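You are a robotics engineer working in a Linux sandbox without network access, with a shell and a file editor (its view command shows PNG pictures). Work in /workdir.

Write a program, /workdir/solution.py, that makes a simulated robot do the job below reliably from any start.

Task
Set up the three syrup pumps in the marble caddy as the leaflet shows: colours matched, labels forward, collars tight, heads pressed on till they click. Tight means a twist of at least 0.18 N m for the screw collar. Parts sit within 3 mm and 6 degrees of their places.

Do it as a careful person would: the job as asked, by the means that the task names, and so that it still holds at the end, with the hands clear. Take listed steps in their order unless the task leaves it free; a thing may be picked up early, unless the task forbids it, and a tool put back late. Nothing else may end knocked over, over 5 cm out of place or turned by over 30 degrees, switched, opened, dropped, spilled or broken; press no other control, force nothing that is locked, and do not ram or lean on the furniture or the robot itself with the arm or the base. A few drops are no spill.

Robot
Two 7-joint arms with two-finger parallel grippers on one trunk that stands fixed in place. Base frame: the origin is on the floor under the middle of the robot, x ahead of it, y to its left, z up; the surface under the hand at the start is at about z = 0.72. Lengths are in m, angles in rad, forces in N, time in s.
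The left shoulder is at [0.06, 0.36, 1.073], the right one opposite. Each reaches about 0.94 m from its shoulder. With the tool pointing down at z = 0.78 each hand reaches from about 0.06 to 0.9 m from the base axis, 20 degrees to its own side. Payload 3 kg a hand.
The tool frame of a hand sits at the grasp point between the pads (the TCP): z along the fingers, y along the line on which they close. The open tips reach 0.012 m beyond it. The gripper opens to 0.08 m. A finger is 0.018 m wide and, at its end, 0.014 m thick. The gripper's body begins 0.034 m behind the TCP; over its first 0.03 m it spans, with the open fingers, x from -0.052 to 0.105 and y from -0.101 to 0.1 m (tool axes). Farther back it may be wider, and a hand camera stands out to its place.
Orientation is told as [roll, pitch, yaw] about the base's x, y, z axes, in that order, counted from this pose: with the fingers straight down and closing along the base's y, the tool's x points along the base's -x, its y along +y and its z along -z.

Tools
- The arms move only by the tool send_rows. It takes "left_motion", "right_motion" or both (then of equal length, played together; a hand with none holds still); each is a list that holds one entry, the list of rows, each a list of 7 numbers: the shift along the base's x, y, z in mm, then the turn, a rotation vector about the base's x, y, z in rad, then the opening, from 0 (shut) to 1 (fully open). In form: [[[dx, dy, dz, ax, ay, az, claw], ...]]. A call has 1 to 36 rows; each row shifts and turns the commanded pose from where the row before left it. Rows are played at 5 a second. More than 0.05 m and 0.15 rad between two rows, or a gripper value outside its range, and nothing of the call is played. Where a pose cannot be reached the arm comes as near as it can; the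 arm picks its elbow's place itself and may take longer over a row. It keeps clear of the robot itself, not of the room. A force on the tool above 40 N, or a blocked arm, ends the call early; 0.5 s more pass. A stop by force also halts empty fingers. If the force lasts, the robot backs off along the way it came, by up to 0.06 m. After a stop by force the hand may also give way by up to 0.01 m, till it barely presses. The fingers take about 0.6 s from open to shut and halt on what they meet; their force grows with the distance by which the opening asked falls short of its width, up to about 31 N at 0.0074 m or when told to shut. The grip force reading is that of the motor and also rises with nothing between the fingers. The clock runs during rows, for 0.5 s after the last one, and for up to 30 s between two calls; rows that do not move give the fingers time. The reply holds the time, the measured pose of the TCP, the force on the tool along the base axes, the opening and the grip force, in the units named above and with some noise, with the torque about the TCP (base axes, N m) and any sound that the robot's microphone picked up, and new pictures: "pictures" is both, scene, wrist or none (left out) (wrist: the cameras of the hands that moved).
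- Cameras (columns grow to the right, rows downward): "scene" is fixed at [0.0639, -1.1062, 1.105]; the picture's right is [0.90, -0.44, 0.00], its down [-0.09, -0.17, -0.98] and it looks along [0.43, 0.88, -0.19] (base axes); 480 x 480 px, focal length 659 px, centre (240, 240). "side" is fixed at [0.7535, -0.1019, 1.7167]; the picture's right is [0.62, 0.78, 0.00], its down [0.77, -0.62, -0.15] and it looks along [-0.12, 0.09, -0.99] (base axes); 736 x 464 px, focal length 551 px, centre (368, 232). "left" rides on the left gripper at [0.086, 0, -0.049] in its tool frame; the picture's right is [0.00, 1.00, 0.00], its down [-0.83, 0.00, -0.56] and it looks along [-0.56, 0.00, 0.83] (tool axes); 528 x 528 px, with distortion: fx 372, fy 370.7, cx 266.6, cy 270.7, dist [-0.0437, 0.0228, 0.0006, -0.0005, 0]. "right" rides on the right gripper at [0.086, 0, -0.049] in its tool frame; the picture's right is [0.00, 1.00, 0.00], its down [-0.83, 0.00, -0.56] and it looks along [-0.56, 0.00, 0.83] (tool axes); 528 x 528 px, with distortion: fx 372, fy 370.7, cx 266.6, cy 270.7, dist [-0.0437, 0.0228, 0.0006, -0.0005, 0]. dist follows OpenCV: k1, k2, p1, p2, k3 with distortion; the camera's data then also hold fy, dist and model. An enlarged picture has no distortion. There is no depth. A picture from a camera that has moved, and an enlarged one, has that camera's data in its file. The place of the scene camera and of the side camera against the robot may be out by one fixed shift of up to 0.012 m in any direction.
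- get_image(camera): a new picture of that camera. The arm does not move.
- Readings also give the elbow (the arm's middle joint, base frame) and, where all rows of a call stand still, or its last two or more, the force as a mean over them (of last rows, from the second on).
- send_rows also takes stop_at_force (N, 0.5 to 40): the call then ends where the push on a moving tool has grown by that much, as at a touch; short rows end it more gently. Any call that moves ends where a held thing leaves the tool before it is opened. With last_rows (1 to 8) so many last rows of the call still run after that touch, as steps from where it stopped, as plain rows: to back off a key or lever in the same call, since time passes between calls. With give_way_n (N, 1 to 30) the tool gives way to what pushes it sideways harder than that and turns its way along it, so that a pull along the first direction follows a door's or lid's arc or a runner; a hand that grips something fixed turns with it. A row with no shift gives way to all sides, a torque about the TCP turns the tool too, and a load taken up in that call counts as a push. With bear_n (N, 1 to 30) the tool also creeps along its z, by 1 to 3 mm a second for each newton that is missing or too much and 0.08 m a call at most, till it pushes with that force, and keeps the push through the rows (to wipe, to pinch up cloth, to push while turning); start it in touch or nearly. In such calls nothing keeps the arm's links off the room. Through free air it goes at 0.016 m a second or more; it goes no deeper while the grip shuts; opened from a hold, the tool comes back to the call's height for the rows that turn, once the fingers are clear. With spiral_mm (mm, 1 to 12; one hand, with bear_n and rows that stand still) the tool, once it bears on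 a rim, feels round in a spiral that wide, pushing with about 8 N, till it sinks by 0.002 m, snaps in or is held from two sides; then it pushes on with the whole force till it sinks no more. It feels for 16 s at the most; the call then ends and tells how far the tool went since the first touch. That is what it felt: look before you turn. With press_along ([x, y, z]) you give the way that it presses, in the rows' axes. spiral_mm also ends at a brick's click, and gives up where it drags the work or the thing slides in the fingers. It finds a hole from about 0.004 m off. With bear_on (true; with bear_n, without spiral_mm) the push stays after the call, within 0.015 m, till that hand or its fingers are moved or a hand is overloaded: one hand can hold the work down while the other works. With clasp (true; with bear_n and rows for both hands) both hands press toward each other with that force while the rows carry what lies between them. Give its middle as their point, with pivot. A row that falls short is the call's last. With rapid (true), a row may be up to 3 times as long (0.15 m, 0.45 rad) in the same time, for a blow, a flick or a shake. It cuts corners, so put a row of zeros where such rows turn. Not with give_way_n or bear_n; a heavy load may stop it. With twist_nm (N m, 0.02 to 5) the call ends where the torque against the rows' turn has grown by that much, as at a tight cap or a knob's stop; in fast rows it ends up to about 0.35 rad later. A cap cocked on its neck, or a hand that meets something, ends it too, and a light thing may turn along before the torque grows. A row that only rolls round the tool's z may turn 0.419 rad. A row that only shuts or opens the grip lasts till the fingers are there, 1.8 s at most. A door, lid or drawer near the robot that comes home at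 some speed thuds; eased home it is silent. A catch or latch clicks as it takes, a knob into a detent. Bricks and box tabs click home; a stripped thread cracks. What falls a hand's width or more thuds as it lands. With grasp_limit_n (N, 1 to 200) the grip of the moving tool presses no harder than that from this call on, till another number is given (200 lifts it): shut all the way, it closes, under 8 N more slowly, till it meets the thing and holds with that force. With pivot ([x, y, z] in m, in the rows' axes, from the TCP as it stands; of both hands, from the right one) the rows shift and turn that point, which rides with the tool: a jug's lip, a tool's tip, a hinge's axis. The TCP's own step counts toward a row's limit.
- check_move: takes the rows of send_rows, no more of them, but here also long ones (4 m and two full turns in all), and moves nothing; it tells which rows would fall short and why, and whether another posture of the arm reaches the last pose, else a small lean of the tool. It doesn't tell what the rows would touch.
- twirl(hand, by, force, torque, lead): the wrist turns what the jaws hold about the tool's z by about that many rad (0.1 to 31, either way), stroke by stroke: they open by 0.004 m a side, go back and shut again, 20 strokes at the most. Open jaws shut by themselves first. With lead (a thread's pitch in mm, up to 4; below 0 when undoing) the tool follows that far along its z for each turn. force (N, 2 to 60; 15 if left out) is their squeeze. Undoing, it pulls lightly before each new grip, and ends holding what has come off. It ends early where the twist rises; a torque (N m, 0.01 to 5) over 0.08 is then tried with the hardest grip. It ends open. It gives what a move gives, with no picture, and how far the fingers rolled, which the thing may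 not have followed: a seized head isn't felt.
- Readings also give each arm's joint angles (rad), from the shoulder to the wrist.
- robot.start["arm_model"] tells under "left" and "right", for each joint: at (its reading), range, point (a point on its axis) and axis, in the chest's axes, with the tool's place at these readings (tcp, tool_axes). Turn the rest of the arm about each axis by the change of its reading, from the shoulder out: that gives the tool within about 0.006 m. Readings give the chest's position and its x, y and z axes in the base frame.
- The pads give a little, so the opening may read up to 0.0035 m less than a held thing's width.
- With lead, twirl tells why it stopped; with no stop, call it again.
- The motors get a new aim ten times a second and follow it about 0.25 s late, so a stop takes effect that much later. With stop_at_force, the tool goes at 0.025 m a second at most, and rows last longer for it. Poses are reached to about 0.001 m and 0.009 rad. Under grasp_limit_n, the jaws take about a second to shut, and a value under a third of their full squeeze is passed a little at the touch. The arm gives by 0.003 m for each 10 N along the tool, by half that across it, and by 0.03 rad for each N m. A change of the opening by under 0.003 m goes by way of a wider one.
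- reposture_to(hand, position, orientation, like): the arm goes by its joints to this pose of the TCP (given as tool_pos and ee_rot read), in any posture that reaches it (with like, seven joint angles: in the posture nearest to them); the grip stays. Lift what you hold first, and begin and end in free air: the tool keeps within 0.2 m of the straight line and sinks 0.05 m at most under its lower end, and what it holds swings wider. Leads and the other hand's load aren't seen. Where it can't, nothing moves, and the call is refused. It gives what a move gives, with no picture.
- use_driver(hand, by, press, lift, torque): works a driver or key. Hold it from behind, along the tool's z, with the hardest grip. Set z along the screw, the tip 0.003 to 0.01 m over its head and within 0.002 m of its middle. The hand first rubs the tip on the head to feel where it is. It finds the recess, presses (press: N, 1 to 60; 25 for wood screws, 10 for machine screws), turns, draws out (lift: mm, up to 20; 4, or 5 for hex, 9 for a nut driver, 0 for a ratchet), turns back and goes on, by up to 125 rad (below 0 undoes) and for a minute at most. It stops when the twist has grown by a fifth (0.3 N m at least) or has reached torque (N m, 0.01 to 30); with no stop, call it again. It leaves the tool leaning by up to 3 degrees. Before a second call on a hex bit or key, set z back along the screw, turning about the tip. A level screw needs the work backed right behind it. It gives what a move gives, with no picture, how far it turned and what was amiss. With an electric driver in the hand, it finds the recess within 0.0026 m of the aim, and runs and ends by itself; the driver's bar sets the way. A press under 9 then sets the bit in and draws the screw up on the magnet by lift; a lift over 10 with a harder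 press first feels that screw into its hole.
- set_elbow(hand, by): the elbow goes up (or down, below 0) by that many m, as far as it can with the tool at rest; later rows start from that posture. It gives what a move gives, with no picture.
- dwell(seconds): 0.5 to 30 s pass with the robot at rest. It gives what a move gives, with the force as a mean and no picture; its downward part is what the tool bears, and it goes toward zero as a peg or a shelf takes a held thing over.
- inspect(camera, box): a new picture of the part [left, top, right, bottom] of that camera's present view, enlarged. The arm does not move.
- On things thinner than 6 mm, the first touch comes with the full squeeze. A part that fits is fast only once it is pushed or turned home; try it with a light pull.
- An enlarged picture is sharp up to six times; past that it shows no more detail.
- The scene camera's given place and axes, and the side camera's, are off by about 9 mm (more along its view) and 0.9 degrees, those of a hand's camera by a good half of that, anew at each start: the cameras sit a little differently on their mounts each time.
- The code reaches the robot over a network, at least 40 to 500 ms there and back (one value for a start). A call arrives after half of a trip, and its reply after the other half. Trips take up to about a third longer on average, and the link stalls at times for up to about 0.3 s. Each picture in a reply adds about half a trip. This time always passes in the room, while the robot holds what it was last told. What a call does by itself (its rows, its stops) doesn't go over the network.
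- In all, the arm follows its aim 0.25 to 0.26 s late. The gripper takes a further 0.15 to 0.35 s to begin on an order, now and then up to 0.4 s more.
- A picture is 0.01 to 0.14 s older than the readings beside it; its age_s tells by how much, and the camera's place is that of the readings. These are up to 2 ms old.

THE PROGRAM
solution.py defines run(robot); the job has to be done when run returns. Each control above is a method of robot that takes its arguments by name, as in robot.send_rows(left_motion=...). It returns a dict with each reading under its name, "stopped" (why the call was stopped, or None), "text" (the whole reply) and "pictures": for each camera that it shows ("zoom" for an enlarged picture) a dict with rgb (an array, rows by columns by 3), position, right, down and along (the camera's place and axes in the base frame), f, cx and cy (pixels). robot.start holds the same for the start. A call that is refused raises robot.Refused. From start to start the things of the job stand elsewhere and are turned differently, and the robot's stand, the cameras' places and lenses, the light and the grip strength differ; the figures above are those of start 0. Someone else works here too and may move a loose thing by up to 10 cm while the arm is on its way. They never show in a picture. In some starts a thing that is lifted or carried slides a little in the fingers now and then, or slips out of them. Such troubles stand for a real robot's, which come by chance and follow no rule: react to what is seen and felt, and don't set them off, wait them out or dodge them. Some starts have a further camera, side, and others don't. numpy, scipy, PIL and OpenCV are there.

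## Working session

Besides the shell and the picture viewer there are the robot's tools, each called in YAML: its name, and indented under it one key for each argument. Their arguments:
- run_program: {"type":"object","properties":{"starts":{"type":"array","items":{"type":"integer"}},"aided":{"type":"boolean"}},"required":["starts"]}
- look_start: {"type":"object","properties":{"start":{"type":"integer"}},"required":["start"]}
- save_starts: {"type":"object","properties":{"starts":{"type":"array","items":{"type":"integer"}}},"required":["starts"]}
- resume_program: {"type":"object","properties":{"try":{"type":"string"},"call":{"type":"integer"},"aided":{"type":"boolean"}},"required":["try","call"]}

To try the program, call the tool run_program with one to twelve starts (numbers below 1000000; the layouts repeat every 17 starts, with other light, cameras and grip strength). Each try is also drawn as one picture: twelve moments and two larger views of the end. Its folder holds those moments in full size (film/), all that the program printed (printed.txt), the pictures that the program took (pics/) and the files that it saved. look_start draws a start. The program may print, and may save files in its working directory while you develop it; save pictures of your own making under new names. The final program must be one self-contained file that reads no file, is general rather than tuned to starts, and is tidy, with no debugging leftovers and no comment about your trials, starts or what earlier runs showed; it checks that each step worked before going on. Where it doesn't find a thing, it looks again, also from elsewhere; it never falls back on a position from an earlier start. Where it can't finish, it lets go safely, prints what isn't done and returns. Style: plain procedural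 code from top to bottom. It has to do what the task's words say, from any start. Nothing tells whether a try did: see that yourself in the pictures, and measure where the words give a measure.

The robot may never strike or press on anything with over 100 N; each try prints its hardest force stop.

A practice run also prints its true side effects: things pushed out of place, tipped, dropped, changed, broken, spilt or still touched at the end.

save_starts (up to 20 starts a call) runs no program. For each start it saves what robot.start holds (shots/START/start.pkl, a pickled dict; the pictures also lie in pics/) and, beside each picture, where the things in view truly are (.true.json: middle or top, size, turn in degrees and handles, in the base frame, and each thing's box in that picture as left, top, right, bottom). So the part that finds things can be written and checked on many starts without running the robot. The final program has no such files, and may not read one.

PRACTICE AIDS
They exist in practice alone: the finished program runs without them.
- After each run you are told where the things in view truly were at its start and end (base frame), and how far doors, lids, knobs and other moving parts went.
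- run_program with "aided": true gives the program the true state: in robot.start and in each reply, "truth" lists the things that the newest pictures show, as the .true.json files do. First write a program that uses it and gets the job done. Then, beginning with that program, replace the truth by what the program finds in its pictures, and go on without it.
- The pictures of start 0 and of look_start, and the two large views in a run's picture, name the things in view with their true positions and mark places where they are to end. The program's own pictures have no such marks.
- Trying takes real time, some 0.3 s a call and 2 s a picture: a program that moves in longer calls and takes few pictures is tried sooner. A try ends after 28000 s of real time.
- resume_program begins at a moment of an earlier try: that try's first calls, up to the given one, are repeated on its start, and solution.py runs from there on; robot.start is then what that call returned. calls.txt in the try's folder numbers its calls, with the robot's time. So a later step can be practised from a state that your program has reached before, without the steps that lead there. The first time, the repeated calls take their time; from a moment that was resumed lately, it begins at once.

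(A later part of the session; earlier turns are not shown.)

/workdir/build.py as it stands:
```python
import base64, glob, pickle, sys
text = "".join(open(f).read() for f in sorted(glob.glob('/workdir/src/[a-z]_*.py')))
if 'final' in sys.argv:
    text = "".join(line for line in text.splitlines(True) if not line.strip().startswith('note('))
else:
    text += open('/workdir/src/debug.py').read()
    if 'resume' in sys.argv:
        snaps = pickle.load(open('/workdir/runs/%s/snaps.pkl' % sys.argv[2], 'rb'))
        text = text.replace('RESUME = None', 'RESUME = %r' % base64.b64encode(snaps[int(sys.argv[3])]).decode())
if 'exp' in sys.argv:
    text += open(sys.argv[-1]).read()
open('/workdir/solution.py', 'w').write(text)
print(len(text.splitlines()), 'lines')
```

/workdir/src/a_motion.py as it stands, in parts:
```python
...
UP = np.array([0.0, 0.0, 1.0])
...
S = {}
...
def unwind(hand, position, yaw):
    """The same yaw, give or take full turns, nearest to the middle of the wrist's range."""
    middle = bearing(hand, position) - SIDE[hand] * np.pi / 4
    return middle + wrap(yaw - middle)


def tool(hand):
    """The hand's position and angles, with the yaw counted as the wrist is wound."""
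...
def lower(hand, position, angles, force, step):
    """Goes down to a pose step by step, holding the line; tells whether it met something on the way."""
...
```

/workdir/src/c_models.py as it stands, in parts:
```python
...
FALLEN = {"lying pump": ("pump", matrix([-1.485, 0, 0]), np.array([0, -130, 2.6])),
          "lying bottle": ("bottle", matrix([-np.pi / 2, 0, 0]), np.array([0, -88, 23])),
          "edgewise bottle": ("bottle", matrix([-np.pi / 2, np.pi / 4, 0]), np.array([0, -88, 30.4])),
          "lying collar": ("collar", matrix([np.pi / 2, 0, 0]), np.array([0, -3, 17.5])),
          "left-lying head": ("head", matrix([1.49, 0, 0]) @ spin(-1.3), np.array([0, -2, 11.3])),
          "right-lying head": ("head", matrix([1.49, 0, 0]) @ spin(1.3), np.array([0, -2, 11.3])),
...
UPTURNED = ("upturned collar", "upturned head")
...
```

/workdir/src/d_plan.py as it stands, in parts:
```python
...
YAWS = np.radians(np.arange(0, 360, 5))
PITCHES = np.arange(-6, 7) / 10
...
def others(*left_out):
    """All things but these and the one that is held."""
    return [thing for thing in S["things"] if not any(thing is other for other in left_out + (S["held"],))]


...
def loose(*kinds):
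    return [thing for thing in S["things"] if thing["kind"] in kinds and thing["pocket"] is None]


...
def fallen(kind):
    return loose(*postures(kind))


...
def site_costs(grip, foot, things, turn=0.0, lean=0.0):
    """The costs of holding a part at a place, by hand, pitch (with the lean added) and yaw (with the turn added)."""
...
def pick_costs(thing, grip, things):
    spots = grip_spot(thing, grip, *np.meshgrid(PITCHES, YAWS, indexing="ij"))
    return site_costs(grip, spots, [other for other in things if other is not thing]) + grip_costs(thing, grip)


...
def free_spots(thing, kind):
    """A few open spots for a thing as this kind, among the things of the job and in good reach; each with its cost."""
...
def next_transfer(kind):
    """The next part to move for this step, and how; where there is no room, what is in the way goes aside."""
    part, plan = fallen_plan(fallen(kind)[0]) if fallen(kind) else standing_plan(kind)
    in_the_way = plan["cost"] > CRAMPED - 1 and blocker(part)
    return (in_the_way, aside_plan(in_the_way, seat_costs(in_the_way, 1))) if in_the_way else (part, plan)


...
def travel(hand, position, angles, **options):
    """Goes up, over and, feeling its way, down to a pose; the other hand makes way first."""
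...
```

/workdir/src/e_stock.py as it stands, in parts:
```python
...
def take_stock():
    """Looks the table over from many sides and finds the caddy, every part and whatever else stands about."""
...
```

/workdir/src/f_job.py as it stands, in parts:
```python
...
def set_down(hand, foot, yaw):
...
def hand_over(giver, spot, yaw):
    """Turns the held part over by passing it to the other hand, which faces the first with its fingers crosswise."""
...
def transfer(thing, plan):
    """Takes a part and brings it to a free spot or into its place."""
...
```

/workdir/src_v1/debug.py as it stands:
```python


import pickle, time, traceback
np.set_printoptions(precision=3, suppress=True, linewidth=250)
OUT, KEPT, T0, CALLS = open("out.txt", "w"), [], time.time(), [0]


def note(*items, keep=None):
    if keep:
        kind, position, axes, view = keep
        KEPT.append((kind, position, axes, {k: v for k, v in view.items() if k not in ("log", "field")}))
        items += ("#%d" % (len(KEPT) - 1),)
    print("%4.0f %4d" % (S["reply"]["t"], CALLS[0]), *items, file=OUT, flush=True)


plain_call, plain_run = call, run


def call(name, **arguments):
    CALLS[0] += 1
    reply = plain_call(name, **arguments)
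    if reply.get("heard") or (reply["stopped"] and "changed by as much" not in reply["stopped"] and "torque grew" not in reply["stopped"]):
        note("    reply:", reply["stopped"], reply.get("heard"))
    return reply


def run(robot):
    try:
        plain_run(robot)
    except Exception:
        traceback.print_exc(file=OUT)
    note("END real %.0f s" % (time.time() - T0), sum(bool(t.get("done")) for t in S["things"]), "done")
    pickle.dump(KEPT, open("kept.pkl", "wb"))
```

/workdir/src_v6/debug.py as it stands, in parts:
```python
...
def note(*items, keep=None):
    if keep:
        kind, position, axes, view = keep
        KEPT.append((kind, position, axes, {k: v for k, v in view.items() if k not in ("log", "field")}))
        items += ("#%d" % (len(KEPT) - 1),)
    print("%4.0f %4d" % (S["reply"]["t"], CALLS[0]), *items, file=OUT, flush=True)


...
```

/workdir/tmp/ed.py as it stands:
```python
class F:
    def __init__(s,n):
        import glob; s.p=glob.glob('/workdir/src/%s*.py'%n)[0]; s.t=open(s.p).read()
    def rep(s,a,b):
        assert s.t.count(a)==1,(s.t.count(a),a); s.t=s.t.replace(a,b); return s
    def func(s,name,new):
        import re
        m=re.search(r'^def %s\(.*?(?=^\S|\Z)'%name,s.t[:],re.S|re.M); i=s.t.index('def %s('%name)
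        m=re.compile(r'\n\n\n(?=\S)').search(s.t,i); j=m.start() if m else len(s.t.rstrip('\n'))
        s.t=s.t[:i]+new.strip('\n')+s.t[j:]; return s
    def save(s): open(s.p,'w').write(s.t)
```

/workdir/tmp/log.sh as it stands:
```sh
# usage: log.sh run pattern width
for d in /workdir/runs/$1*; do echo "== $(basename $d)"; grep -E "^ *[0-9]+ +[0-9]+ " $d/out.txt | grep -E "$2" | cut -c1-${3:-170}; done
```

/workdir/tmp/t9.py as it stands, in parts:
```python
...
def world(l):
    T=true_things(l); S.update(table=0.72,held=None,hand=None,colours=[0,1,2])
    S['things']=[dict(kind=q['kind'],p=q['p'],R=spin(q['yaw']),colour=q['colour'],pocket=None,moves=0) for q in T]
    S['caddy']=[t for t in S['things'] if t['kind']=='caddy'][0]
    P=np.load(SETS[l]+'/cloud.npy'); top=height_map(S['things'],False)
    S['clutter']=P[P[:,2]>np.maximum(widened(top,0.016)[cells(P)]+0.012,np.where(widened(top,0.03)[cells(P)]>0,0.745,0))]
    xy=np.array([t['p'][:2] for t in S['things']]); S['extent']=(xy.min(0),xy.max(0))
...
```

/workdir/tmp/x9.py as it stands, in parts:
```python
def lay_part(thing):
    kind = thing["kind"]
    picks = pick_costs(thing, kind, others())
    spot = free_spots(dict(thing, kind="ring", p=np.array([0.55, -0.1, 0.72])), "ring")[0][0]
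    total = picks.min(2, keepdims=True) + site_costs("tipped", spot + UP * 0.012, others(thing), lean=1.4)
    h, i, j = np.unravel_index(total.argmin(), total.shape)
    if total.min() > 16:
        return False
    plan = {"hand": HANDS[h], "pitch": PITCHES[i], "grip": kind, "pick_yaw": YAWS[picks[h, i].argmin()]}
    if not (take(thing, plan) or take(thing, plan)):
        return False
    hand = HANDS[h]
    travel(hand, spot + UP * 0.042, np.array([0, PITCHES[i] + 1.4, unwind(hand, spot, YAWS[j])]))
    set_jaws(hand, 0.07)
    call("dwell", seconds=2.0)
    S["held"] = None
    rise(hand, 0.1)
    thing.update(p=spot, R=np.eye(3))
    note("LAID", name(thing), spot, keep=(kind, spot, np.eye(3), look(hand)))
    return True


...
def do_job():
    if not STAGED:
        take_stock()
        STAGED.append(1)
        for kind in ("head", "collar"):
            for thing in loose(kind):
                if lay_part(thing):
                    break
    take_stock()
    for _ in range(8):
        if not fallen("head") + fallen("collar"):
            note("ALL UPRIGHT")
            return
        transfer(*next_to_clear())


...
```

run_program:
  starts: [0,8,14,15,3]
  aided: true

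```text
start 0: the program ran to its end; ended at 773 s after 226 calls; force stops 0; side effects: none; picture: runs/040_start0/film.png
truly, at the start (base frame, m): marble syrup caddy middle [0.655, -0.055, 0.737], turned -90.0 degrees; square chocolate bottle middle [0.67, 0.138, 0.784], turned 92.0 degrees; brown neck ring middle [0.467, -0.108, 0.724], turned -105.0 degrees; syrup pump middle [0.58, 0.203, 0.801], turned -90.0 degrees; square caramel bottle middle [0.754, 0.022, 0.784], turned 0.0 degrees; orange neck ring middle [0.54, -0.068, 0.724], turned -141.0 degrees; syrup pump middle [0.645, 0.203, 0.801], turned -90.0 degrees; square vanilla bottle middle [0.503, 0.114, 0.784], turned 60.0 degrees; yellow neck ring middle [0.775, -0.147, 0.724], turned 0.0 degrees; syrup pump middle [0.71, 0.203, 0.801], turned -90.0 degrees; screw collar middle [0.697, -0.318, 0.729], turned -134.0 degrees; pump head middle [0.591, -0.331, 0.732], turned 15.0 degrees; screw collar middle [0.561, -0.241, 0.729], turned -19.0 degrees; pump head middle [0.459, -0.273, 0.732], turned 94.0 degrees; screw collar middle [0.522, 0.002, 0.729], turned -136.0 degrees; pump head middle [0.673, -0.231, 0.732], turned 18.0 degrees
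truly, at the end (base frame, m): marble syrup caddy middle [0.655, -0.055, 0.737], turned -90.0 degrees; square chocolate bottle middle [0.67, 0.138, 0.784], turned 92.0 degrees; brown neck ring middle [0.467, -0.108, 0.724], turned -105.0 degrees; syrup pump middle [0.58, 0.203, 0.801], turned -90.0 degrees; square caramel bottle middle [0.754, 0.022, 0.784], turned 0.0 degrees; orange neck ring middle [0.54, -0.068, 0.724], turned -141.0 degrees; syrup pump middle [0.645, 0.203, 0.801], turned -90.0 degrees; square vanilla bottle middle [0.503, 0.114, 0.784], turned 60.0 degrees; yellow neck ring middle [0.775, -0.147, 0.724], turned 0.0 degrees; syrup pump middle [0.71, 0.203, 0.801], turned -90.0 degrees; screw collar middle [0.44, -0.061, 0.729], turned 46.0 degrees; pump head middle [0.591, -0.331, 0.732], turned 15.0 degrees; screw collar middle [0.561, -0.241, 0.729], turned -19.0 degrees; pump head middle [0.417, 0.162, 0.732], turned 40.0 degrees; screw collar middle [0.522, 0.002, 0.729], turned -136.0 degrees; pump head middle [0.673, -0.231, 0.732], turned 18.0 degrees
not done: the bottle in pocket 1
not done: the bottle in pocket 2
not done: the bottle in pocket 3
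not done: the ring in pocket 1
not done: the ring in pocket 2
not done: the ring in pocket 3
not done: the pump in pocket 1
not done: the pump in pocket 2
not done: the pump in pocket 3
not done: the collar in pocket 1
not done: the collar in pocket 2
not done: the collar in pocket 3
not done: the head in pocket 1
not done: the head in pocket 2
not done: the head in pocket 3

start 8: the program ran to its end; ended at 362 s after 109 calls; force stops 0; side effects: none; picture: runs/040_start8/film.png
truly, at the start (base frame, m): marble syrup caddy middle [0.629, -0.034, 0.737], turned -94.0 degrees; square chocolate bottle middle [0.764, 0.027, 0.784], turned -132.0 degrees; brown neck ring middle [0.52, -0.012, 0.724], turned -66.0 degrees; syrup pump middle [0.497, 0.197, 0.801], turned -91.0 degrees; square caramel bottle middle [0.395, -0.016, 0.784], turned -69.0 degrees; orange neck ring middle [0.63, -0.259, 0.724], turned -22.0 degrees; syrup pump middle [0.562, 0.197, 0.801], turned -91.0 degrees; square vanilla bottle middle [0.408, 0.122, 0.784], turned 117.0 degrees; yellow neck ring middle [0.75, -0.146, 0.724], turned -160.0 degrees; syrup pump middle [0.627, 0.196, 0.801], turned -91.0 degrees; screw collar middle [0.522, -0.197, 0.729], turned 86.0 degrees; pump head middle [0.448, -0.304, 0.732], turned 60.0 degrees; screw collar middle [0.599, -0.344, 0.729], turned 105.0 degrees; pump head middle [0.751, -0.284, 0.732], turned 165.0 degrees; screw collar middle [0.715, -0.353, 0.729], turned 12.0 degrees; pump head middle [0.434, -0.106, 0.732], turned -11.0 degrees
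truly, at the end (base frame, m): marble syrup caddy middle [0.629, -0.034, 0.737], turned -94.0 degrees; square chocolate bottle middle [0.764, 0.027, 0.784], turned -132.0 degrees; brown neck ring middle [0.52, -0.012, 0.724], turned -66.0 degrees; syrup pump middle [0.497, 0.197, 0.801], turned -91.0 degrees; square caramel bottle middle [0.395, -0.016, 0.784], turned -69.0 degrees; orange neck ring middle [0.63, -0.259, 0.724], turned -22.0 degrees; syrup pump middle [0.562, 0.197, 0.801], turned -91.0 degrees; square vanilla bottle middle [0.408, 0.122, 0.784], turned 117.0 degrees; yellow neck ring middle [0.75, -0.146, 0.724], turned -160.0 degrees; syrup pump middle [0.627, 0.196, 0.801], turned -91.0 degrees; screw collar middle [0.522, -0.197, 0.729], turned 86.0 degrees; pump head middle [0.489, -0.265, 0.732], turned 76.0 degrees; screw collar middle [0.599, -0.344, 0.729], turned 105.0 degrees; pump head middle [0.751, -0.284, 0.732], turned 165.0 degrees; screw collar middle [0.715, -0.353, 0.729], turned 12.0 degrees; pump head middle [0.434, -0.106, 0.732], turned -11.0 degrees
a loose head isn't where it was
not done: the bottle in pocket 1
not done: the bottle in pocket 2
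not done: the bottle in pocket 3
not done: the ring in pocket 1
not done: the ring in pocket 2
not done: the ring in pocket 3
not done: the pump in pocket 1
not done: the pump in pocket 2
not done: the pump in pocket 3
not done: the collar in pocket 1
not done: the collar in pocket 2
not done: the collar in pocket 3
not done: the head in pocket 1
not done: the head in pocket 2
not done: the head in pocket 3

start 14: the program ran to its end; ended at 991 s after 317 calls; force stops 0; side effects: none; picture: runs/040_start14/film.png
truly, at the start (base frame, m): marble syrup caddy middle [0.655, -0.055, 0.737], turned -90.0 degrees; square chocolate bottle middle [0.558, 0.049, 0.784], turned 16.0 degrees; brown neck ring middle [0.386, -0.329, 0.724], turned -154.0 degrees; syrup pump middle [0.604, 0.173, 0.801], turned -89.0 degrees; square caramel bottle middle [0.757, -0.052, 0.784], turned 28.0 degrees; orange neck ring middle [0.418, 0.055, 0.724], turned -79.0 degrees; syrup pump middle [0.669, 0.174, 0.801], turned -89.0 degrees; square vanilla bottle middle [0.766, 0.044, 0.784], turned -67.0 degrees; yellow neck ring middle [0.468, 0.133, 0.724], turned 132.0 degrees; syrup pump middle [0.734, 0.175, 0.801], turned -89.0 degrees; screw collar middle [0.551, -0.252, 0.729], turned -73.0 degrees; pump head middle [0.597, -0.328, 0.732], turned 165.0 degrees; screw collar middle [0.774, -0.149, 0.729], turned 91.0 degrees; pump head middle [0.487, -0.175, 0.732], turned -167.0 degrees; screw collar middle [0.576, -0.056, 0.729], turned 47.0 degrees; pump head middle [0.692, -0.336, 0.732], turned -52.0 degrees
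truly, at the end (base frame, m): marble syrup caddy middle [0.655, -0.055, 0.737], turned -90.0 degrees; square chocolate bottle middle [0.558, 0.049, 0.784], turned 16.0 degrees; brown neck ring middle [0.386, -0.329, 0.724], turned -154.0 degrees; syrup pump middle [0.604, 0.173, 0.801], turned -89.0 degrees; square caramel bottle middle [0.757, -0.052, 0.784], turned 28.0 degrees; orange neck ring middle [0.418, 0.055, 0.724], turned -79.0 degrees; syrup pump middle [0.669, 0.174, 0.801], turned -89.0 degrees; square vanilla bottle middle [0.766, 0.044, 0.784], turned -67.0 degrees; yellow neck ring middle [0.468, 0.133, 0.724], turned 132.0 degrees; syrup pump middle [0.734, 0.175, 0.801], turned -89.0 degrees; screw collar middle [0.551, -0.252, 0.729], turned -73.0 degrees; pump head middle [0.597, -0.328, 0.732], turned 165.0 degrees; screw collar middle [0.388, -0.151, 0.729], turned -29.0 degrees; pump head middle [0.487, -0.175, 0.732], turned -167.0 degrees; screw collar middle [0.576, -0.056, 0.729], turned 47.0 degrees; pump head middle [0.392, -0.039, 0.732], turned -158.0 degrees
not done: the bottle in pocket 1
not done: the bottle in pocket 2
not done: the bottle in pocket 3
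not done: the ring in pocket 1
not done: the ring in pocket 2
not done: the ring in pocket 3
not done: the pump in pocket 1
not done: the pump in pocket 2
not done: the pump in pocket 3
not done: the collar in pocket 1
not done: the collar in pocket 2
not done: the collar in pocket 3
not done: the head in pocket 1
not done: the head in pocket 2
not done: the head in pocket 3

start 15: the program ran to its end; ended at 945 s after 301 calls; force stops 0; side effects: none; picture: runs/040_start15/film.png
truly, at the start (base frame, m): marble syrup caddy middle [0.619, -0.014, 0.737], turned -92.0 degrees; square chocolate bottle middle [0.73, 0.031, 0.784], turned 96.0 degrees; brown neck ring middle [0.471, 0.184, 0.724], turned 91.0 degrees; syrup pump middle [0.552, 0.252, 0.801], turned -92.0 degrees; square caramel bottle middle [0.737, -0.036, 0.784], turned 171.0 degrees; orange neck ring middle [0.745, -0.125, 0.724], turned 137.0 degrees; syrup pump middle [0.617, 0.25, 0.801], turned -92.0 degrees; square vanilla bottle middle [0.43, 0.0, 0.784], turned -90.0 degrees; yellow neck ring middle [0.524, 0.044, 0.724], turned 24.0 degrees; syrup pump middle [0.682, 0.247, 0.801], turned -92.0 degrees; screw collar middle [0.672, -0.183, 0.729], turned 17.0 degrees; pump head middle [0.362, -0.054, 0.732], turned -90.0 degrees; screw collar middle [0.765, -0.211, 0.729], turned -157.0 degrees; pump head middle [0.505, -0.172, 0.732], turned 13.0 degrees; screw collar middle [0.605, -0.215, 0.729], turned -90.0 degrees; pump head middle [0.852, -0.299, 0.732], turned 60.0 degrees
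truly, at the end (base frame, m): marble syrup caddy middle [0.619, -0.014, 0.737], turned -92.0 degrees; square chocolate bottle middle [0.73, 0.031, 0.784], turned 96.0 degrees; brown neck ring middle [0.471, 0.184, 0.724], turned 91.0 degrees; syrup pump middle [0.552, 0.252, 0.801], turned -92.0 degrees; square caramel bottle middle [0.737, -0.036, 0.784], turned 171.0 degrees; orange neck ring middle [0.745, -0.125, 0.724], turned 137.0 degrees; syrup pump middle [0.617, 0.25, 0.801], turned -92.0 degrees; square vanilla bottle middle [0.43, 0.0, 0.784], turned -90.0 degrees; yellow neck ring middle [0.524, 0.044, 0.724], turned 24.0 degrees; syrup pump middle [0.682, 0.247, 0.801], turned -92.0 degrees; screw collar middle [0.672, -0.183, 0.729], turned 17.0 degrees; pump head middle [0.362, -0.054, 0.732], turned -90.0 degrees; screw collar middle [0.367, -0.209, 0.729], turned 84.0 degrees; pump head middle [0.505, -0.172, 0.732], turned 13.0 degrees; screw collar middle [0.605, -0.215, 0.729], turned -90.0 degrees; pump head middle [0.409, -0.145, 0.732], turned -28.0 degrees
not done: the bottle in pocket 1
not done: the bottle in pocket 2
not done: the bottle in pocket 3
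not done: the ring in pocket 1
not done: the ring in pocket 2
not done: the ring in pocket 3
not done: the pump in pocket 1
not done: the pump in pocket 2
not done: the pump in pocket 3
not done: the collar in pocket 1
not done: the collar in pocket 2
not done: the collar in pocket 3
not done: the head in pocket 1
not done: the head in pocket 2
not done: the head in pocket 3

start 3: the program ran to its end; ended at 1170 s after 392 calls; force stops 0; side effects: none; picture: runs/040_start3/film.png
truly, at the start (base frame, m): marble syrup caddy middle [0.803, -0.014, 0.737], turned 83.0 degrees; square chocolate bottle middle [0.598, 0.156, 0.784], turned -93.0 degrees; brown neck ring middle [0.679, -0.027, 0.724], turned -26.0 degrees; syrup pump middle [0.6, 0.251, 0.801], turned -87.0 degrees; square caramel bottle middle [0.776, 0.177, 0.784], turned -67.0 degrees; orange neck ring middle [0.584, 0.065, 0.724], turned 175.0 degrees; syrup pump middle [0.665, 0.254, 0.801], turned -87.0 degrees; square vanilla bottle middle [0.681, 0.05, 0.784], turned -8.0 degrees; yellow neck ring middle [0.62, -0.31, 0.724], turned -164.0 degrees; syrup pump middle [0.73, 0.257, 0.801], turned -87.0 degrees; screw collar middle [0.903, -0.291, 0.729], turned -133.0 degrees; pump head middle [0.549, -0.34, 0.732], turned 85.0 degrees; screw collar middle [0.803, -0.255, 0.729], turned -80.0 degrees; pump head middle [0.683, -0.241, 0.732], turned 12.0 degrees; screw collar middle [0.601, -0.076, 0.729], turned -83.0 degrees; pump head middle [0.592, -0.143, 0.732], turned -75.0 degrees
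truly, at the end (base frame, m): marble syrup caddy middle [0.803, -0.014, 0.737], turned 83.0 degrees; square chocolate bottle middle [0.598, 0.156, 0.784], turned -93.0 degrees; brown neck ring middle [0.679, -0.027, 0.724], turned -26.0 degrees; syrup pump middle [0.6, 0.251, 0.801], turned -87.0 degrees; square caramel bottle middle [0.776, 0.177, 0.784], turned -67.0 degrees; orange neck ring middle [0.584, 0.065, 0.724], turned 175.0 degrees; syrup pump middle [0.665, 0.254, 0.801], turned -87.0 degrees; square vanilla bottle middle [0.681, 0.05, 0.784], turned -8.0 degrees; yellow neck ring middle [0.62, -0.31, 0.724], turned -164.0 degrees; syrup pump middle [0.73, 0.257, 0.801], turned -87.0 degrees; screw collar middle [0.903, -0.291, 0.729], turned -133.0 degrees; pump head middle [0.549, -0.34, 0.732], turned 85.0 degrees; screw collar middle [0.446, -0.088, 0.729], turned 79.0 degrees; pump head middle [0.683, -0.241, 0.732], turned 12.0 degrees; screw collar middle [0.601, -0.076, 0.729], turned -83.0 degrees; pump head middle [0.434, 0.112, 0.732], turned 160.0 degrees
a loose upturned head isn't where it was
not done: the bottle in pocket 1
not done: the bottle in pocket 2
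not done: the bottle in pocket 3
not done: the ring in pocket 1
not done: the ring in pocket 2
not done: the ring in pocket 3
not done: the pump in pocket 1
not done: the pump in pocket 2
not done: the pump in pocket 3
not done: the collar in pocket 1
not done: the collar in pocket 2
not done: the collar in pocket 3
not done: the head in pocket 1
not done: the head in pocket 2
not done: the head in pocket 3
```

```bash
cd /workdir; sh tmp/log.sh 040 "LAID|transfer|tipped|TROUBLE|ALL UP|END|set down|shut|reply|SLID" 210; grep -c Traceback runs/040*/out.txt
```

```text
== 040_start0
 215   62   shut 0.0248 31.5
 239   70 LAID a loose head [ 0.41  -0.189  0.72 ] #2
 267   81   shut 0.0339 31.4
 295   90 LAID a loose collar [ 0.41  -0.029  0.72 ] #5
 435  133 transfer a loose upturned head [ 0.392 -0.28   0.72 ] {'cost': 1.25, 'hand': 'right', 'pitch': 0.0, 'grip': 'upturned head', 'righting': True, 'pick_yaw': 0.35, 'place_yaw': 5.06, 'spot': [0.41, 0.17,
 505  147   shut 0.0197 31.6
 536  159   shut 0.0245 31.3
 569  171   set down [0.073 0.274 0.905]
 761  223 ALL UPRIGHT
 773  226 END real 1058 s cpu 157 0 done
== 040_start14
 197   60   shut 0.0248 23.8
 224   69 LAID a loose head [ 0.427 -0.09   0.72 ] #2
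 246   79   shut 0.0344 23.9
 270   87 LAID a loose collar [ 0.397 -0.2    0.72 ] #5
 399  130 transfer a loose left-lying head [ 0.405 -0.112  0.72 ] {'cost': 3.78, 'hand': 'left', 'pitch': 0.0, 'grip': 'left-lying head', 'pick_yaw': 4.54, 'place_yaw': 6.28, 'spot': [0.41, -0.06, 0.72]}
 440  134 transfer a loose left-lying head [ 0.405 -0.111  0.72 ] {'cost': 3.77, 'hand': 'left', 'pitch': 0.0, 'grip': 'left-lying head', 'pick_yaw': 4.45, 'place_yaw': 9.16, 'spot': [0.41, -0.06, 0.72]}
 460  144   shut 0.0202 23.9
 480  152   set down [-0.432  0.489  0.602]
 485  154 transfer a loose left-lying head [ 0.407 -0.061  0.72 ] {'cost': 3.07, 'hand': 'right', 'pitch': 0.6, 'grip': 'left-lying head', 'righting': True, 'pick_yaw': 2.89, 'place_yaw': 0.7, 'spot': [0.41, -0
 536  173   shut 0.0197 23.9
 561  187   tipped [-0.003  0.389  0.544] [-0.5, -0.2, 0.5] [ 0.419 -0.05   0.743] #13
 695  232 transfer a loose upturned head [ 0.394 -0.072  0.72 ] {'cost': 0.03, 'hand': 'left', 'pitch': 0.0, 'grip': 'upturned head', 'righting': True, 'pick_yaw': 3.84, 'place_yaw': 1.57, 'spot': [0.4, -0.05, 
 749  244   shut 0.0197 24.3
 784  256   shut 0.0248 24.0
 815  268   set down [-0.042 -0.004 -0.414]
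 950  314 ALL UPRIGHT
 991  317 END real 1344 s cpu 208 0 done
== 040_start15
 264   82   shut 0.0246 27.1
 287   90 LAID a loose head [ 0.415 -0.183  0.72 ] #2
 311  102   shut 0.0347 27.0
 334  110 LAID a loose collar [ 0.375 -0.263  0.72 ] #5
 542  171 transfer a loose upturned head [ 0.388 -0.186  0.72 ] {'cost': 3.32, 'hand': 'right', 'pitch': 0.0, 'grip': 'socket', 'pick_yaw': 0.87, 'place_yaw': 0.87, 'spot': [0.42, -0.13, 0.72]}
 551  173 transfer a loose upturned head [ 0.387 -0.186  0.72 ] {'cost': 3.33, 'hand': 'right', 'pitch': 0.0, 'grip': 'socket', 'pick_yaw': 0.96, 'place_yaw': 0.96, 'spot': [0.42, -0.13, 0.72]}
 569  183   shut 0.0208 26.6
 584  191   set down [ 0.126  0.208 -0.099]
 589  193 transfer a loose upturned head [ 0.416 -0.133  0.72 ] {'cost': 0.96, 'hand': 'left', 'pitch': 0.0, 'grip': 'upturned head', 'righting': True, 'pick_yaw': 5.15, 'place_yaw': 1.4, 'spot': [0.42, -0.13, 
 609  197 transfer a loose upturned head [ 0.416 -0.133  0.72 ] {'cost': 0.96, 'hand': 'left', 'pitch': 0.0, 'grip': 'upturned head', 'righting': True, 'pick_yaw': 5.24, 'place_yaw': 1.4, 'spot': [0.42, -0.13, 
 625  205   shut 0.0203 26.7
 655  217   shut 0.0249 27.0
 685  229   set down [ 0.004 -0.436 -0.182]
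 936  299 ALL UPRIGHT
 945  301 END real 1189 s cpu 156 0 done
== 040_start3
 190   62   shut 0.0251 24.5
 212   70 LAID a loose head [ 0.51  -0.019  0.72 ] #2
 237   81   shut 0.0342 25.0
 262   90 LAID a loose collar [ 0.42  -0.049  0.72 ] #5
 384  133 transfer a loose right-lying head [ 0.45  -0.035  0.72 ] {'cost': 3.61, 'hand': 'left', 'pitch': 0.0, 'grip': 'right-lying head', 'pick_yaw': 4.71, 'place_yaw': 4.71, 'spot': [0.43, 0.1, 0.72]}
 440  147   shut 0.0202 25.6
 456  155   set down [-0.3    0.204 -0.698]
 461  157 transfer a loose right-lying head [0.431 0.101 0.72 ] {'cost': 3.01, 'hand': 'left', 'pitch': 0.6, 'grip': 'right-lying head', 'righting': True, 'pick_yaw': 4.7, 'place_yaw': 5.06, 'spot': [0.43, 0.1,
 483  169   shut 0.0205 25.4
 503  183   tipped [-0.1   -0.018  0.359] [-0.5, -0.3, 1.6] [0.435 0.087 0.743] #12
 638  231 transfer a loose upturned head [0.424 0.111 0.72 ] {'cost': 0.01, 'hand': 'left', 'pitch': 0.0, 'grip': 'upturned head', 'righting': True, 'pick_yaw': 4.89, 'place_yaw': 1.66, 'spot': [0.43, 0.1, 0.72
 682  236 TROUBLE a loose upturned head isn't where it was 
 820  288 transfer a loose upturned head [0.512 0.109 0.72 ] {'cost': 4.07, 'hand': 'left', 'pitch': 0.0, 'grip': 'upturned head', 'righting': True, 'pick_yaw': 5.93, 'place_yaw': 1.66, 'spot': [0.43, 0.1, 0.72
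 862  290 transfer a loose upturned head [0.511 0.109 0.72 ] {'cost': 0.21, 'hand': 'right', 'pitch': -0.1, 'grip': 'socket', 'pick_yaw': 1.13, 'place_yaw': 1.13, 'spot': [0.43, 0.1, 0.72]}
 891  299   shut 0.0201 24.8
 906  307   set down [-0.405  1.261 -0.299]
 911  309 transfer a loose upturned head [0.43  0.101 0.72 ] {'cost': 0.0, 'hand': 'left', 'pitch': 0.0, 'grip': 'upturned head', 'righting': True, 'pick_yaw': 4.97, 'place_yaw': 1.66, 'spot': [0.43, 0.1, 0.72]
 943  320   shut 0.0198 25.1
 972  331   shut 0.025 24.9
1002  343   set down [ 0.731 -0.117 -0.488]
1130  389 ALL UPRIGHT
1170  392 END real 1555 s cpu 281 0 done
== 040_start8
 195   59 TROUBLE a loose head isn't where it was 
 353  107 ALL UPRIGHT
 362  109 END real 498 s cpu 67 0 done
runs/040_start0/out.txt:0
runs/040_start14/out.txt:0
runs/040_start15/out.txt:0
runs/040_start3/out.txt:0
runs/040_start8/out.txt:0
```

```bash
cd /workdir/tmp; python - <<'EOF'
t=open('x9.py').read()
t=t.replace('spot + UP * 0.012, others(thing), lean=1.4)','spot - UP * 0.008, others(thing), lean=1.57)')
t=t.replace('''    travel(hand, spot + UP * 0.042, np.array([0, PITCHES[i] + 1.4, unwind(hand, spot, YAWS[j])]))
''','''    angles = np.array([0, PITCHES[i] + 1.57, unwind(hand, spot, YAWS[j])])
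    travel(hand, spot + UP * 0.042, angles)
    lower(hand, spot + UP * 0.018, angles, 2, 0.004)
    note("LAY", tool(hand))
''').replace('("head", "collar"):\n            for','("collar",):\n            for').replace('total.min() > 16','total.min() > 20')
open('x10.py','w').write(t)
EOF
cd ..; python build.py exp tmp/x10.py
```

```text
1905 lines
```

run_program:
  starts: [0,14,15]
  aided: true

```text
start 0: the program ran to its end; ended at 364 s after 98 calls; force stops 0; side effects: none; picture: runs/041_start0/film.png
truly, at the start (base frame, m): marble syrup caddy middle [0.655, -0.055, 0.737], turned -90.0 degrees; square chocolate bottle middle [0.67, 0.138, 0.784], turned 92.0 degrees; brown neck ring middle [0.467, -0.108, 0.724], turned -105.0 degrees; syrup pump middle [0.58, 0.203, 0.801], turned -90.0 degrees; square caramel bottle middle [0.754, 0.022, 0.784], turned 0.0 degrees; orange neck ring middle [0.54, -0.068, 0.724], turned -141.0 degrees; syrup pump middle [0.645, 0.203, 0.801], turned -90.0 degrees; square vanilla bottle middle [0.503, 0.114, 0.784], turned 60.0 degrees; yellow neck ring middle [0.775, -0.147, 0.724], turned 0.0 degrees; syrup pump middle [0.71, 0.203, 0.801], turned -90.0 degrees; screw collar middle [0.697, -0.318, 0.729], turned -134.0 degrees; pump head middle [0.591, -0.331, 0.732], turned 15.0 degrees; screw collar middle [0.561, -0.241, 0.729], turned -19.0 degrees; pump head middle [0.459, -0.273, 0.732], turned 94.0 degrees; screw collar middle [0.522, 0.002, 0.729], turned -136.0 degrees; pump head middle [0.673, -0.231, 0.732], turned 18.0 degrees
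truly, at the end (base frame, m): marble syrup caddy middle [0.655, -0.055, 0.737], turned -90.0 degrees; square chocolate bottle middle [0.67, 0.138, 0.784], turned 92.0 degrees; brown neck ring middle [0.467, -0.108, 0.724], turned -105.0 degrees; syrup pump middle [0.58, 0.203, 0.801], turned -90.0 degrees; square caramel bottle middle [0.754, 0.022, 0.784], turned 0.0 degrees; orange neck ring middle [0.54, -0.068, 0.724], turned -141.0 degrees; syrup pump middle [0.645, 0.203, 0.801], turned -90.0 degrees; square vanilla bottle middle [0.503, 0.114, 0.784], turned 60.0 degrees; yellow neck ring middle [0.775, -0.147, 0.724], turned 0.0 degrees; syrup pump middle [0.71, 0.203, 0.801], turned -90.0 degrees; screw collar middle [0.697, -0.318, 0.729], turned -134.0 degrees; pump head middle [0.591, -0.331, 0.732], turned 15.0 degrees; screw collar middle [0.561, -0.241, 0.729], turned -19.0 degrees; pump head middle [0.459, -0.273, 0.732], turned 94.0 degrees; screw collar middle [0.522, 0.002, 0.729], turned -136.0 degrees; pump head middle [0.673, -0.231, 0.732], turned 18.0 degrees
not done: the bottle in pocket 1
not done: the bottle in pocket 2
not done: the bottle in pocket 3
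not done: the ring in pocket 1
not done: the ring in pocket 2
not done: the ring in pocket 3
not done: the pump in pocket 1
not done: the pump in pocket 2
not done: the pump in pocket 3
not done: the collar in pocket 1
not done: the collar in pocket 2
not done: the collar in pocket 3
not done: the head in pocket 1
not done: the head in pocket 2
not done: the head in pocket 3

start 14: the program ran to its end; ended at 342 s after 98 calls; force stops 0; side effects: none; picture: runs/041_start14/film.png
truly, at the start (base frame, m): marble syrup caddy middle [0.655, -0.055, 0.737], turned -90.0 degrees; square chocolate bottle middle [0.558, 0.049, 0.784], turned 16.0 degrees; brown neck ring middle [0.386, -0.329, 0.724], turned -154.0 degrees; syrup pump middle [0.604, 0.173, 0.801], turned -89.0 degrees; square caramel bottle middle [0.757, -0.052, 0.784], turned 28.0 degrees; orange neck ring middle [0.418, 0.055, 0.724], turned -79.0 degrees; syrup pump middle [0.669, 0.174, 0.801], turned -89.0 degrees; square vanilla bottle middle [0.766, 0.044, 0.784], turned -67.0 degrees; yellow neck ring middle [0.468, 0.133, 0.724], turned 132.0 degrees; syrup pump middle [0.734, 0.175, 0.801], turned -89.0 degrees; screw collar middle [0.551, -0.252, 0.729], turned -73.0 degrees; pump head middle [0.597, -0.328, 0.732], turned 165.0 degrees; screw collar middle [0.774, -0.149, 0.729], turned 91.0 degrees; pump head middle [0.487, -0.175, 0.732], turned -167.0 degrees; screw collar middle [0.576, -0.056, 0.729], turned 47.0 degrees; pump head middle [0.692, -0.336, 0.732], turned -52.0 degrees
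truly, at the end (base frame, m): marble syrup caddy middle [0.655, -0.055, 0.737], turned -90.0 degrees; square chocolate bottle middle [0.558, 0.049, 0.784], turned 16.0 degrees; brown neck ring middle [0.386, -0.329, 0.724], turned -154.0 degrees; syrup pump middle [0.604, 0.173, 0.801], turned -89.0 degrees; square caramel bottle middle [0.757, -0.052, 0.784], turned 28.0 degrees; orange neck ring middle [0.418, 0.055, 0.724], turned -79.0 degrees; syrup pump middle [0.669, 0.174, 0.801], turned -89.0 degrees; square vanilla bottle middle [0.766, 0.044, 0.784], turned -67.0 degrees; yellow neck ring middle [0.468, 0.133, 0.724], turned 132.0 degrees; syrup pump middle [0.734, 0.175, 0.801], turned -89.0 degrees; screw collar middle [0.551, -0.252, 0.729], turned -73.0 degrees; pump head middle [0.597, -0.328, 0.732], turned 165.0 degrees; screw collar middle [0.774, -0.149, 0.729], turned 91.0 degrees; pump head middle [0.487, -0.175, 0.732], turned -167.0 degrees; screw collar middle [0.576, -0.056, 0.729], turned 47.0 degrees; pump head middle [0.692, -0.336, 0.732], turned -52.0 degrees
not done: the bottle in pocket 1
not done: the bottle in pocket 2
not done: the bottle in pocket 3
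not done: the ring in pocket 1
not done: the ring in pocket 2
not done: the ring in pocket 3
not done: the pump in pocket 1
not done: the pump in pocket 2
not done: the pump in pocket 3
not done: the collar in pocket 1
not done: the collar in pocket 2
not done: the collar in pocket 3
not done: the head in pocket 1
not done: the head in pocket 2
not done: the head in pocket 3

start 15: the program ran to its end; ended at 424 s after 127 calls; force stops 0; side effects: none; picture: runs/041_start15/film.png
truly, at the start (base frame, m): marble syrup caddy middle [0.619, -0.014, 0.737], turned -92.0 degrees; square chocolate bottle middle [0.73, 0.031, 0.784], turned 96.0 degrees; brown neck ring middle [0.471, 0.184, 0.724], turned 91.0 degrees; syrup pump middle [0.552, 0.252, 0.801], turned -92.0 degrees; square caramel bottle middle [0.737, -0.036, 0.784], turned 171.0 degrees; orange neck ring middle [0.745, -0.125, 0.724], turned 137.0 degrees; syrup pump middle [0.617, 0.25, 0.801], turned -92.0 degrees; square vanilla bottle middle [0.43, 0.0, 0.784], turned -90.0 degrees; yellow neck ring middle [0.524, 0.044, 0.724], turned 24.0 degrees; syrup pump middle [0.682, 0.247, 0.801], turned -92.0 degrees; screw collar middle [0.672, -0.183, 0.729], turned 17.0 degrees; pump head middle [0.362, -0.054, 0.732], turned -90.0 degrees; screw collar middle [0.765, -0.211, 0.729], turned -157.0 degrees; pump head middle [0.505, -0.172, 0.732], turned 13.0 degrees; screw collar middle [0.605, -0.215, 0.729], turned -90.0 degrees; pump head middle [0.852, -0.299, 0.732], turned 60.0 degrees
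truly, at the end (base frame, m): marble syrup caddy middle [0.619, -0.014, 0.737], turned -92.0 degrees; square chocolate bottle middle [0.73, 0.031, 0.784], turned 96.0 degrees; brown neck ring middle [0.471, 0.184, 0.724], turned 91.0 degrees; syrup pump middle [0.552, 0.252, 0.801], turned -92.0 degrees; square caramel bottle middle [0.737, -0.036, 0.784], turned 171.0 degrees; orange neck ring middle [0.745, -0.125, 0.724], turned 137.0 degrees; syrup pump middle [0.617, 0.25, 0.801], turned -92.0 degrees; square vanilla bottle middle [0.43, 0.0, 0.784], turned -90.0 degrees; yellow neck ring middle [0.524, 0.044, 0.724], turned 24.0 degrees; syrup pump middle [0.682, 0.247, 0.801], turned -92.0 degrees; screw collar middle [0.672, -0.183, 0.729], turned 17.0 degrees; pump head middle [0.362, -0.054, 0.732], turned -90.0 degrees; screw collar middle [0.765, -0.211, 0.729], turned -157.0 degrees; pump head middle [0.505, -0.172, 0.732], turned 13.0 degrees; screw collar middle [0.605, -0.215, 0.729], turned -90.0 degrees; pump head middle [0.852, -0.299, 0.732], turned 60.0 degrees
not done: the bottle in pocket 1
not done: the bottle in pocket 2
not done: the bottle in pocket 3
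not done: the ring in pocket 1
not done: the ring in pocket 2
not done: the ring in pocket 3
not done: the pump in pocket 1
not done: the pump in pocket 2
not done: the pump in pocket 3
not done: the collar in pocket 1
not done: the collar in pocket 2
not done: the collar in pocket 3
not done: the head in pocket 1
not done: the head in pocket 2
not done: the head in pocket 3
```

```bash
cd /workdir/tmp; sed -i 's/spot - UP \* 0.008, others/spot + UP * 0.003, others/; s/spot + UP \* 0.018, angles/spot + UP * 0.025, angles/' x10.py; cat > t65.py <<'EOF'
from t9 import *
for l in (0,14,15):
    world(l)
    for thing in loose('collar'):
        picks = pick_costs(thing, 'collar', others())
        spot = free_spots(dict(thing, kind="ring", p=np.array([0.55, -0.1, 0.72])), "ring")[0][0]
        total = picks.min(2, keepdims=True) + site_costs("tipped", spot + UP * 0.003, others(thing), lean=1.57)
        print(l,total.min())
EOF
OMP_NUM_THREADS=1 python t65.py; cd ..; python build.py exp tmp/x10.py
```

```text
0 inf
0 inf
0 inf
14 inf
14 inf
14 inf
15 inf
15 inf
15 inf
1905 lines
```

```bash
cd /workdir/tmp; cat > e12.py <<'EOF'
from ed import F
F('f_').rep('''    elif "righting" in plan:
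        set_up = hand_over if thing["kind"] in UPTURNED else tip_over if thing["kind"] in FALLEN else set_down
        set_up(plan["hand"], plan["spot"], plan["place_yaw"])
        take_stock()
    else:
        thing["moves"] += 1
        set_down(plan["hand"], plan["spot"], plan["place_yaw"])
''','''    elif "righting" not in plan:
        thing["moves"] += 1
        set_down(plan["hand"], plan["spot"], plan["place_yaw"])
    elif thing["kind"] in UPTURNED:
        hand_over(plan["hand"], plan["spot"], plan["place_yaw"])
    else:
        (set_down if thing["kind"] == "bottle" else tip_over)(plan["hand"], plan["spot"], plan["place_yaw"])
        take_stock()
''').rep('R=thing["R"] @ axes)','R=thing["R"] @ axes, moves=0)').save()
EOF
python e12.py; cat > x11.py <<'EOF'


def do_job():
    S["hold"] = S["hold"] or {"grip": "head"}
    take_stock()
    for _ in range(14):
        if not fallen("collar"):
            note("ALL UPRIGHT")
            return
        transfer(*next_transfer("collar"))


ROUNDS = 2
EOF
cd ..; python build.py exp tmp/x11.py; tail -5 runs/039_start0/calls.txt | cut -c1-200
```

```text
1872 lines
224 647.2 s send_rows
225 650.9 s send_rows
226 652.9 s send_rows
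227 654.6 s send_rows
228 662.7 s send_rows
```

resume_program:
  try: "039_start0"
  call: 228
  aided: true

```text
start 0: the program ran to its end; ended at 1451 s after 266 calls; force stops 0; side effects: none; picture: runs/042_start0/film.png
truly, at the start (base frame, m): marble syrup caddy middle [0.655, -0.055, 0.737], turned -90.0 degrees; square chocolate bottle middle [0.67, 0.138, 0.784], turned 92.0 degrees; brown neck ring middle [0.467, -0.108, 0.724], turned -105.0 degrees; syrup pump middle [0.58, 0.203, 0.801], turned -90.0 degrees; square caramel bottle middle [0.754, 0.022, 0.784], turned 0.0 degrees; orange neck ring middle [0.54, -0.068, 0.724], turned -141.0 degrees; syrup pump middle [0.645, 0.203, 0.801], turned -90.0 degrees; square vanilla bottle middle [0.503, 0.114, 0.784], turned 60.0 degrees; yellow neck ring middle [0.775, -0.147, 0.724], turned 0.0 degrees; syrup pump middle [0.71, 0.203, 0.801], turned -90.0 degrees; screw collar middle [0.697, -0.318, 0.729], turned -134.0 degrees; pump head middle [0.591, -0.331, 0.732], turned 15.0 degrees; screw collar middle [0.561, -0.241, 0.729], turned -19.0 degrees; pump head middle [0.459, -0.273, 0.732], turned 94.0 degrees; screw collar middle [0.522, 0.002, 0.729], turned -136.0 degrees; pump head middle [0.673, -0.231, 0.732], turned 18.0 degrees
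truly, at the end (base frame, m): marble syrup caddy middle [0.655, -0.055, 0.737], turned -90.0 degrees; square chocolate bottle middle [0.67, 0.138, 0.784], turned 92.0 degrees; brown neck ring middle [0.467, -0.109, 0.724], turned -104.0 degrees; syrup pump middle [0.58, 0.203, 0.801], turned -90.0 degrees; square caramel bottle middle [0.754, 0.022, 0.784], turned 0.0 degrees; orange neck ring middle [0.54, -0.068, 0.724], turned -141.0 degrees; syrup pump middle [0.645, 0.203, 0.801], turned -90.0 degrees; square vanilla bottle middle [0.386, 0.014, 0.784], turned 50.0 degrees; yellow neck ring middle [0.775, -0.147, 0.724], turned 0.0 degrees; syrup pump middle [0.71, 0.203, 0.801], turned -90.0 degrees; screw collar middle [0.515, 0.074, 0.729], turned -144.0 degrees; pump head middle [0.376, -0.534, 0.732], turned -48.0 degrees; screw collar middle [0.385, -0.275, 0.729], turned 63.0 degrees; pump head middle [0.414, 0.217, 0.729], turned 115.0 degrees; screw collar middle [0.456, -0.207, 0.729], turned -110.0 degrees; pump head middle [0.398, -0.12, 0.729], turned -68.0 degrees
not done: the bottle in pocket 1
not done: the bottle in pocket 2
not done: the bottle in pocket 3
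not done: the ring in pocket 1
not done: the ring in pocket 2
not done: the ring in pocket 3
not done: the pump in pocket 1
not done: the pump in pocket 2
not done: the pump in pocket 3
not done: the collar in pocket 1
not done: the collar in pocket 2
not done: the collar in pocket 3
not done: the head in pocket 1
not done: the head in pocket 2
not done: the head in pocket 3
```

```bash
cd /workdir; sh tmp/log.sh 042 "find|transfer|tipped|TROUBLE|ALL UP|END|set down|shut|reply|SLID" 210; grep -c Traceback runs/042*/out.txt
```

```text
== 042_start0
 810   49   find caddy [1.393 0.963 0.922]
 810   49   find bottle [1.301 1.202 1.17  0.398 0.324 0.314 0.28  0.273 0.268 0.144]
 810   49   find pump [1.129 1.123 1.079 0.436 0.317 0.308 0.294]
 810   49   find collar [0.837 0.785 0.776 0.721 0.66  0.608 0.495]
 810   49   find lying collar [1.109 1.108]
 810   49   find upturned collar [1.243 1.112 0.942 0.861 0.729]
 810   49   find ring [1.27  1.199 1.114 0.935 0.673]
 810   49   find head [1.053 0.562 0.541 0.517 0.428]
 810   49   find left-lying head [0.424 0.37  0.342 0.339 0.298 0.249 0.245 0.23  0.222]
 810   49   find right-lying head [0.866 0.853 0.363 0.36  0.317 0.289 0.269 0.223 0.221]
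 810   49   find upturned head [0.648 0.543 0.518 0.419 0.397 0.373 0.365 0.357 0.357 0.33 ]
 810   49 transfer the vanilla bottle [0.504 0.113 0.72 ] {'cost': 0.8, 'hand': 'left', 'pitch': 0.0, 'grip': 'bottle', 'pick_yaw': 4.97, 'place_yaw': 11.08, 'spot': [0.39, 0.01, 0.72]}
 865   62   shut 0.024 31.1
 879   70   set down [0.862 1.552 0.106]
 885   72 transfer a loose upturned collar [0.456 0.08  0.72 ] {'cost': 1.0, 'hand': 'left', 'pitch': 0.0, 'grip': 'upturned collar', 'righting': True, 'pick_yaw': 3.84, 'place_yaw': 1.05, 'spot': [0.39, -0.28,
 906   81   shut 0.0343 30.8
 943   93   shut 0.0344 30.8
 976  105   set down [ 0.329  1.188 -0.571]
 981  107 transfer a loose upturned collar [ 0.41  -0.189  0.72 ] {'cost': 0.85, 'hand': 'right', 'pitch': 0.0, 'grip': 'upturned collar', 'righting': True, 'pick_yaw': 1.22, 'place_yaw': 3.84, 'spot': [0.52, 0
1006  115   shut 0.0342 30.5
1041  128   shut 0.0341 31.4
1077  140   set down [ 0.162  0.445 -0.37 ]
1082  142 transfer the vanilla bottle [0.386 0.016 0.72 ] {'cost': 0.71, 'hand': 'right', 'pitch': 0.0, 'grip': 'bottle', 'pick_yaw': 1.66, 'place_yaw': 1.66, 'spot': [0.39, 0.01, 0.72]}
1118  154   shut 0.0245 30.8
1131  162   set down [ 0.868 -0.242  0.001]
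1136  164 transfer a loose lying collar [ 0.449 -0.027  0.72 ] {'cost': 43.46, 'hand': 'right', 'pitch': -0.1, 'grip': 'lying collar', 'pick_yaw': 2.44, 'place_yaw': 2.97, 'spot': [0.46, -0.21, 0.72]}
1158  173   shut 0.0337 30.9
1176  181   set down [0.202 0.597 0.   ]
1182  183 transfer a loose lying collar [ 0.455 -0.212  0.72 ] {'cost': 3.08, 'hand': 'right', 'pitch': 0.6, 'grip': 'lying collar', 'righting': True, 'pick_yaw': 2.96, 'place_yaw': 1.4, 'spot': [0.46, -0.21, 0
1208  196   shut 0.0337 30.5
1233  209   tipped [-0.121  0.601 -0.135] [-1.0, 0.7, 0.1] [ 0.459 -0.186  0.74 ] #28
1376  254   find caddy [1.388 0.957 0.925]
1376  254   find bottle [1.154 1.127 1.117 0.337 0.334 0.327 0.311 0.299 0.208 0.199]
1376  254   find pump [1.101 1.091 1.066 0.338 0.309 0.271 0.24 ]
1376  254   find collar [1.464 1.329 1.313 0.803 0.703 0.617 0.45 ]
1376  254   find lying collar [0.467 0.464 0.433 0.426 0.397 0.38 ]
1376  254   find upturned collar [0.96  0.927 0.861 0.834 0.801 0.71  0.53 ]
1376  254   find ring [1.248 1.19  1.113 0.943 0.562]
1376  254   find head [1.125 0.567 0.516 0.417 0.416]
1376  254   find left-lying head [0.446 0.362 0.351 0.312 0.308 0.28  0.246 0.239 0.231]
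1376  254   find right-lying head [0.896 0.773 0.354 0.354 0.31  0.296 0.269 0.266 0.254 0.221]
1376  254   find upturned head [0.583 0.548 0.535 0.406 0.375 0.371 0.354 0.354 0.347 0.34 ]
1442  264 ALL UPRIGHT
1451  266 END real 1674 s cpu 144 0 done
0
```

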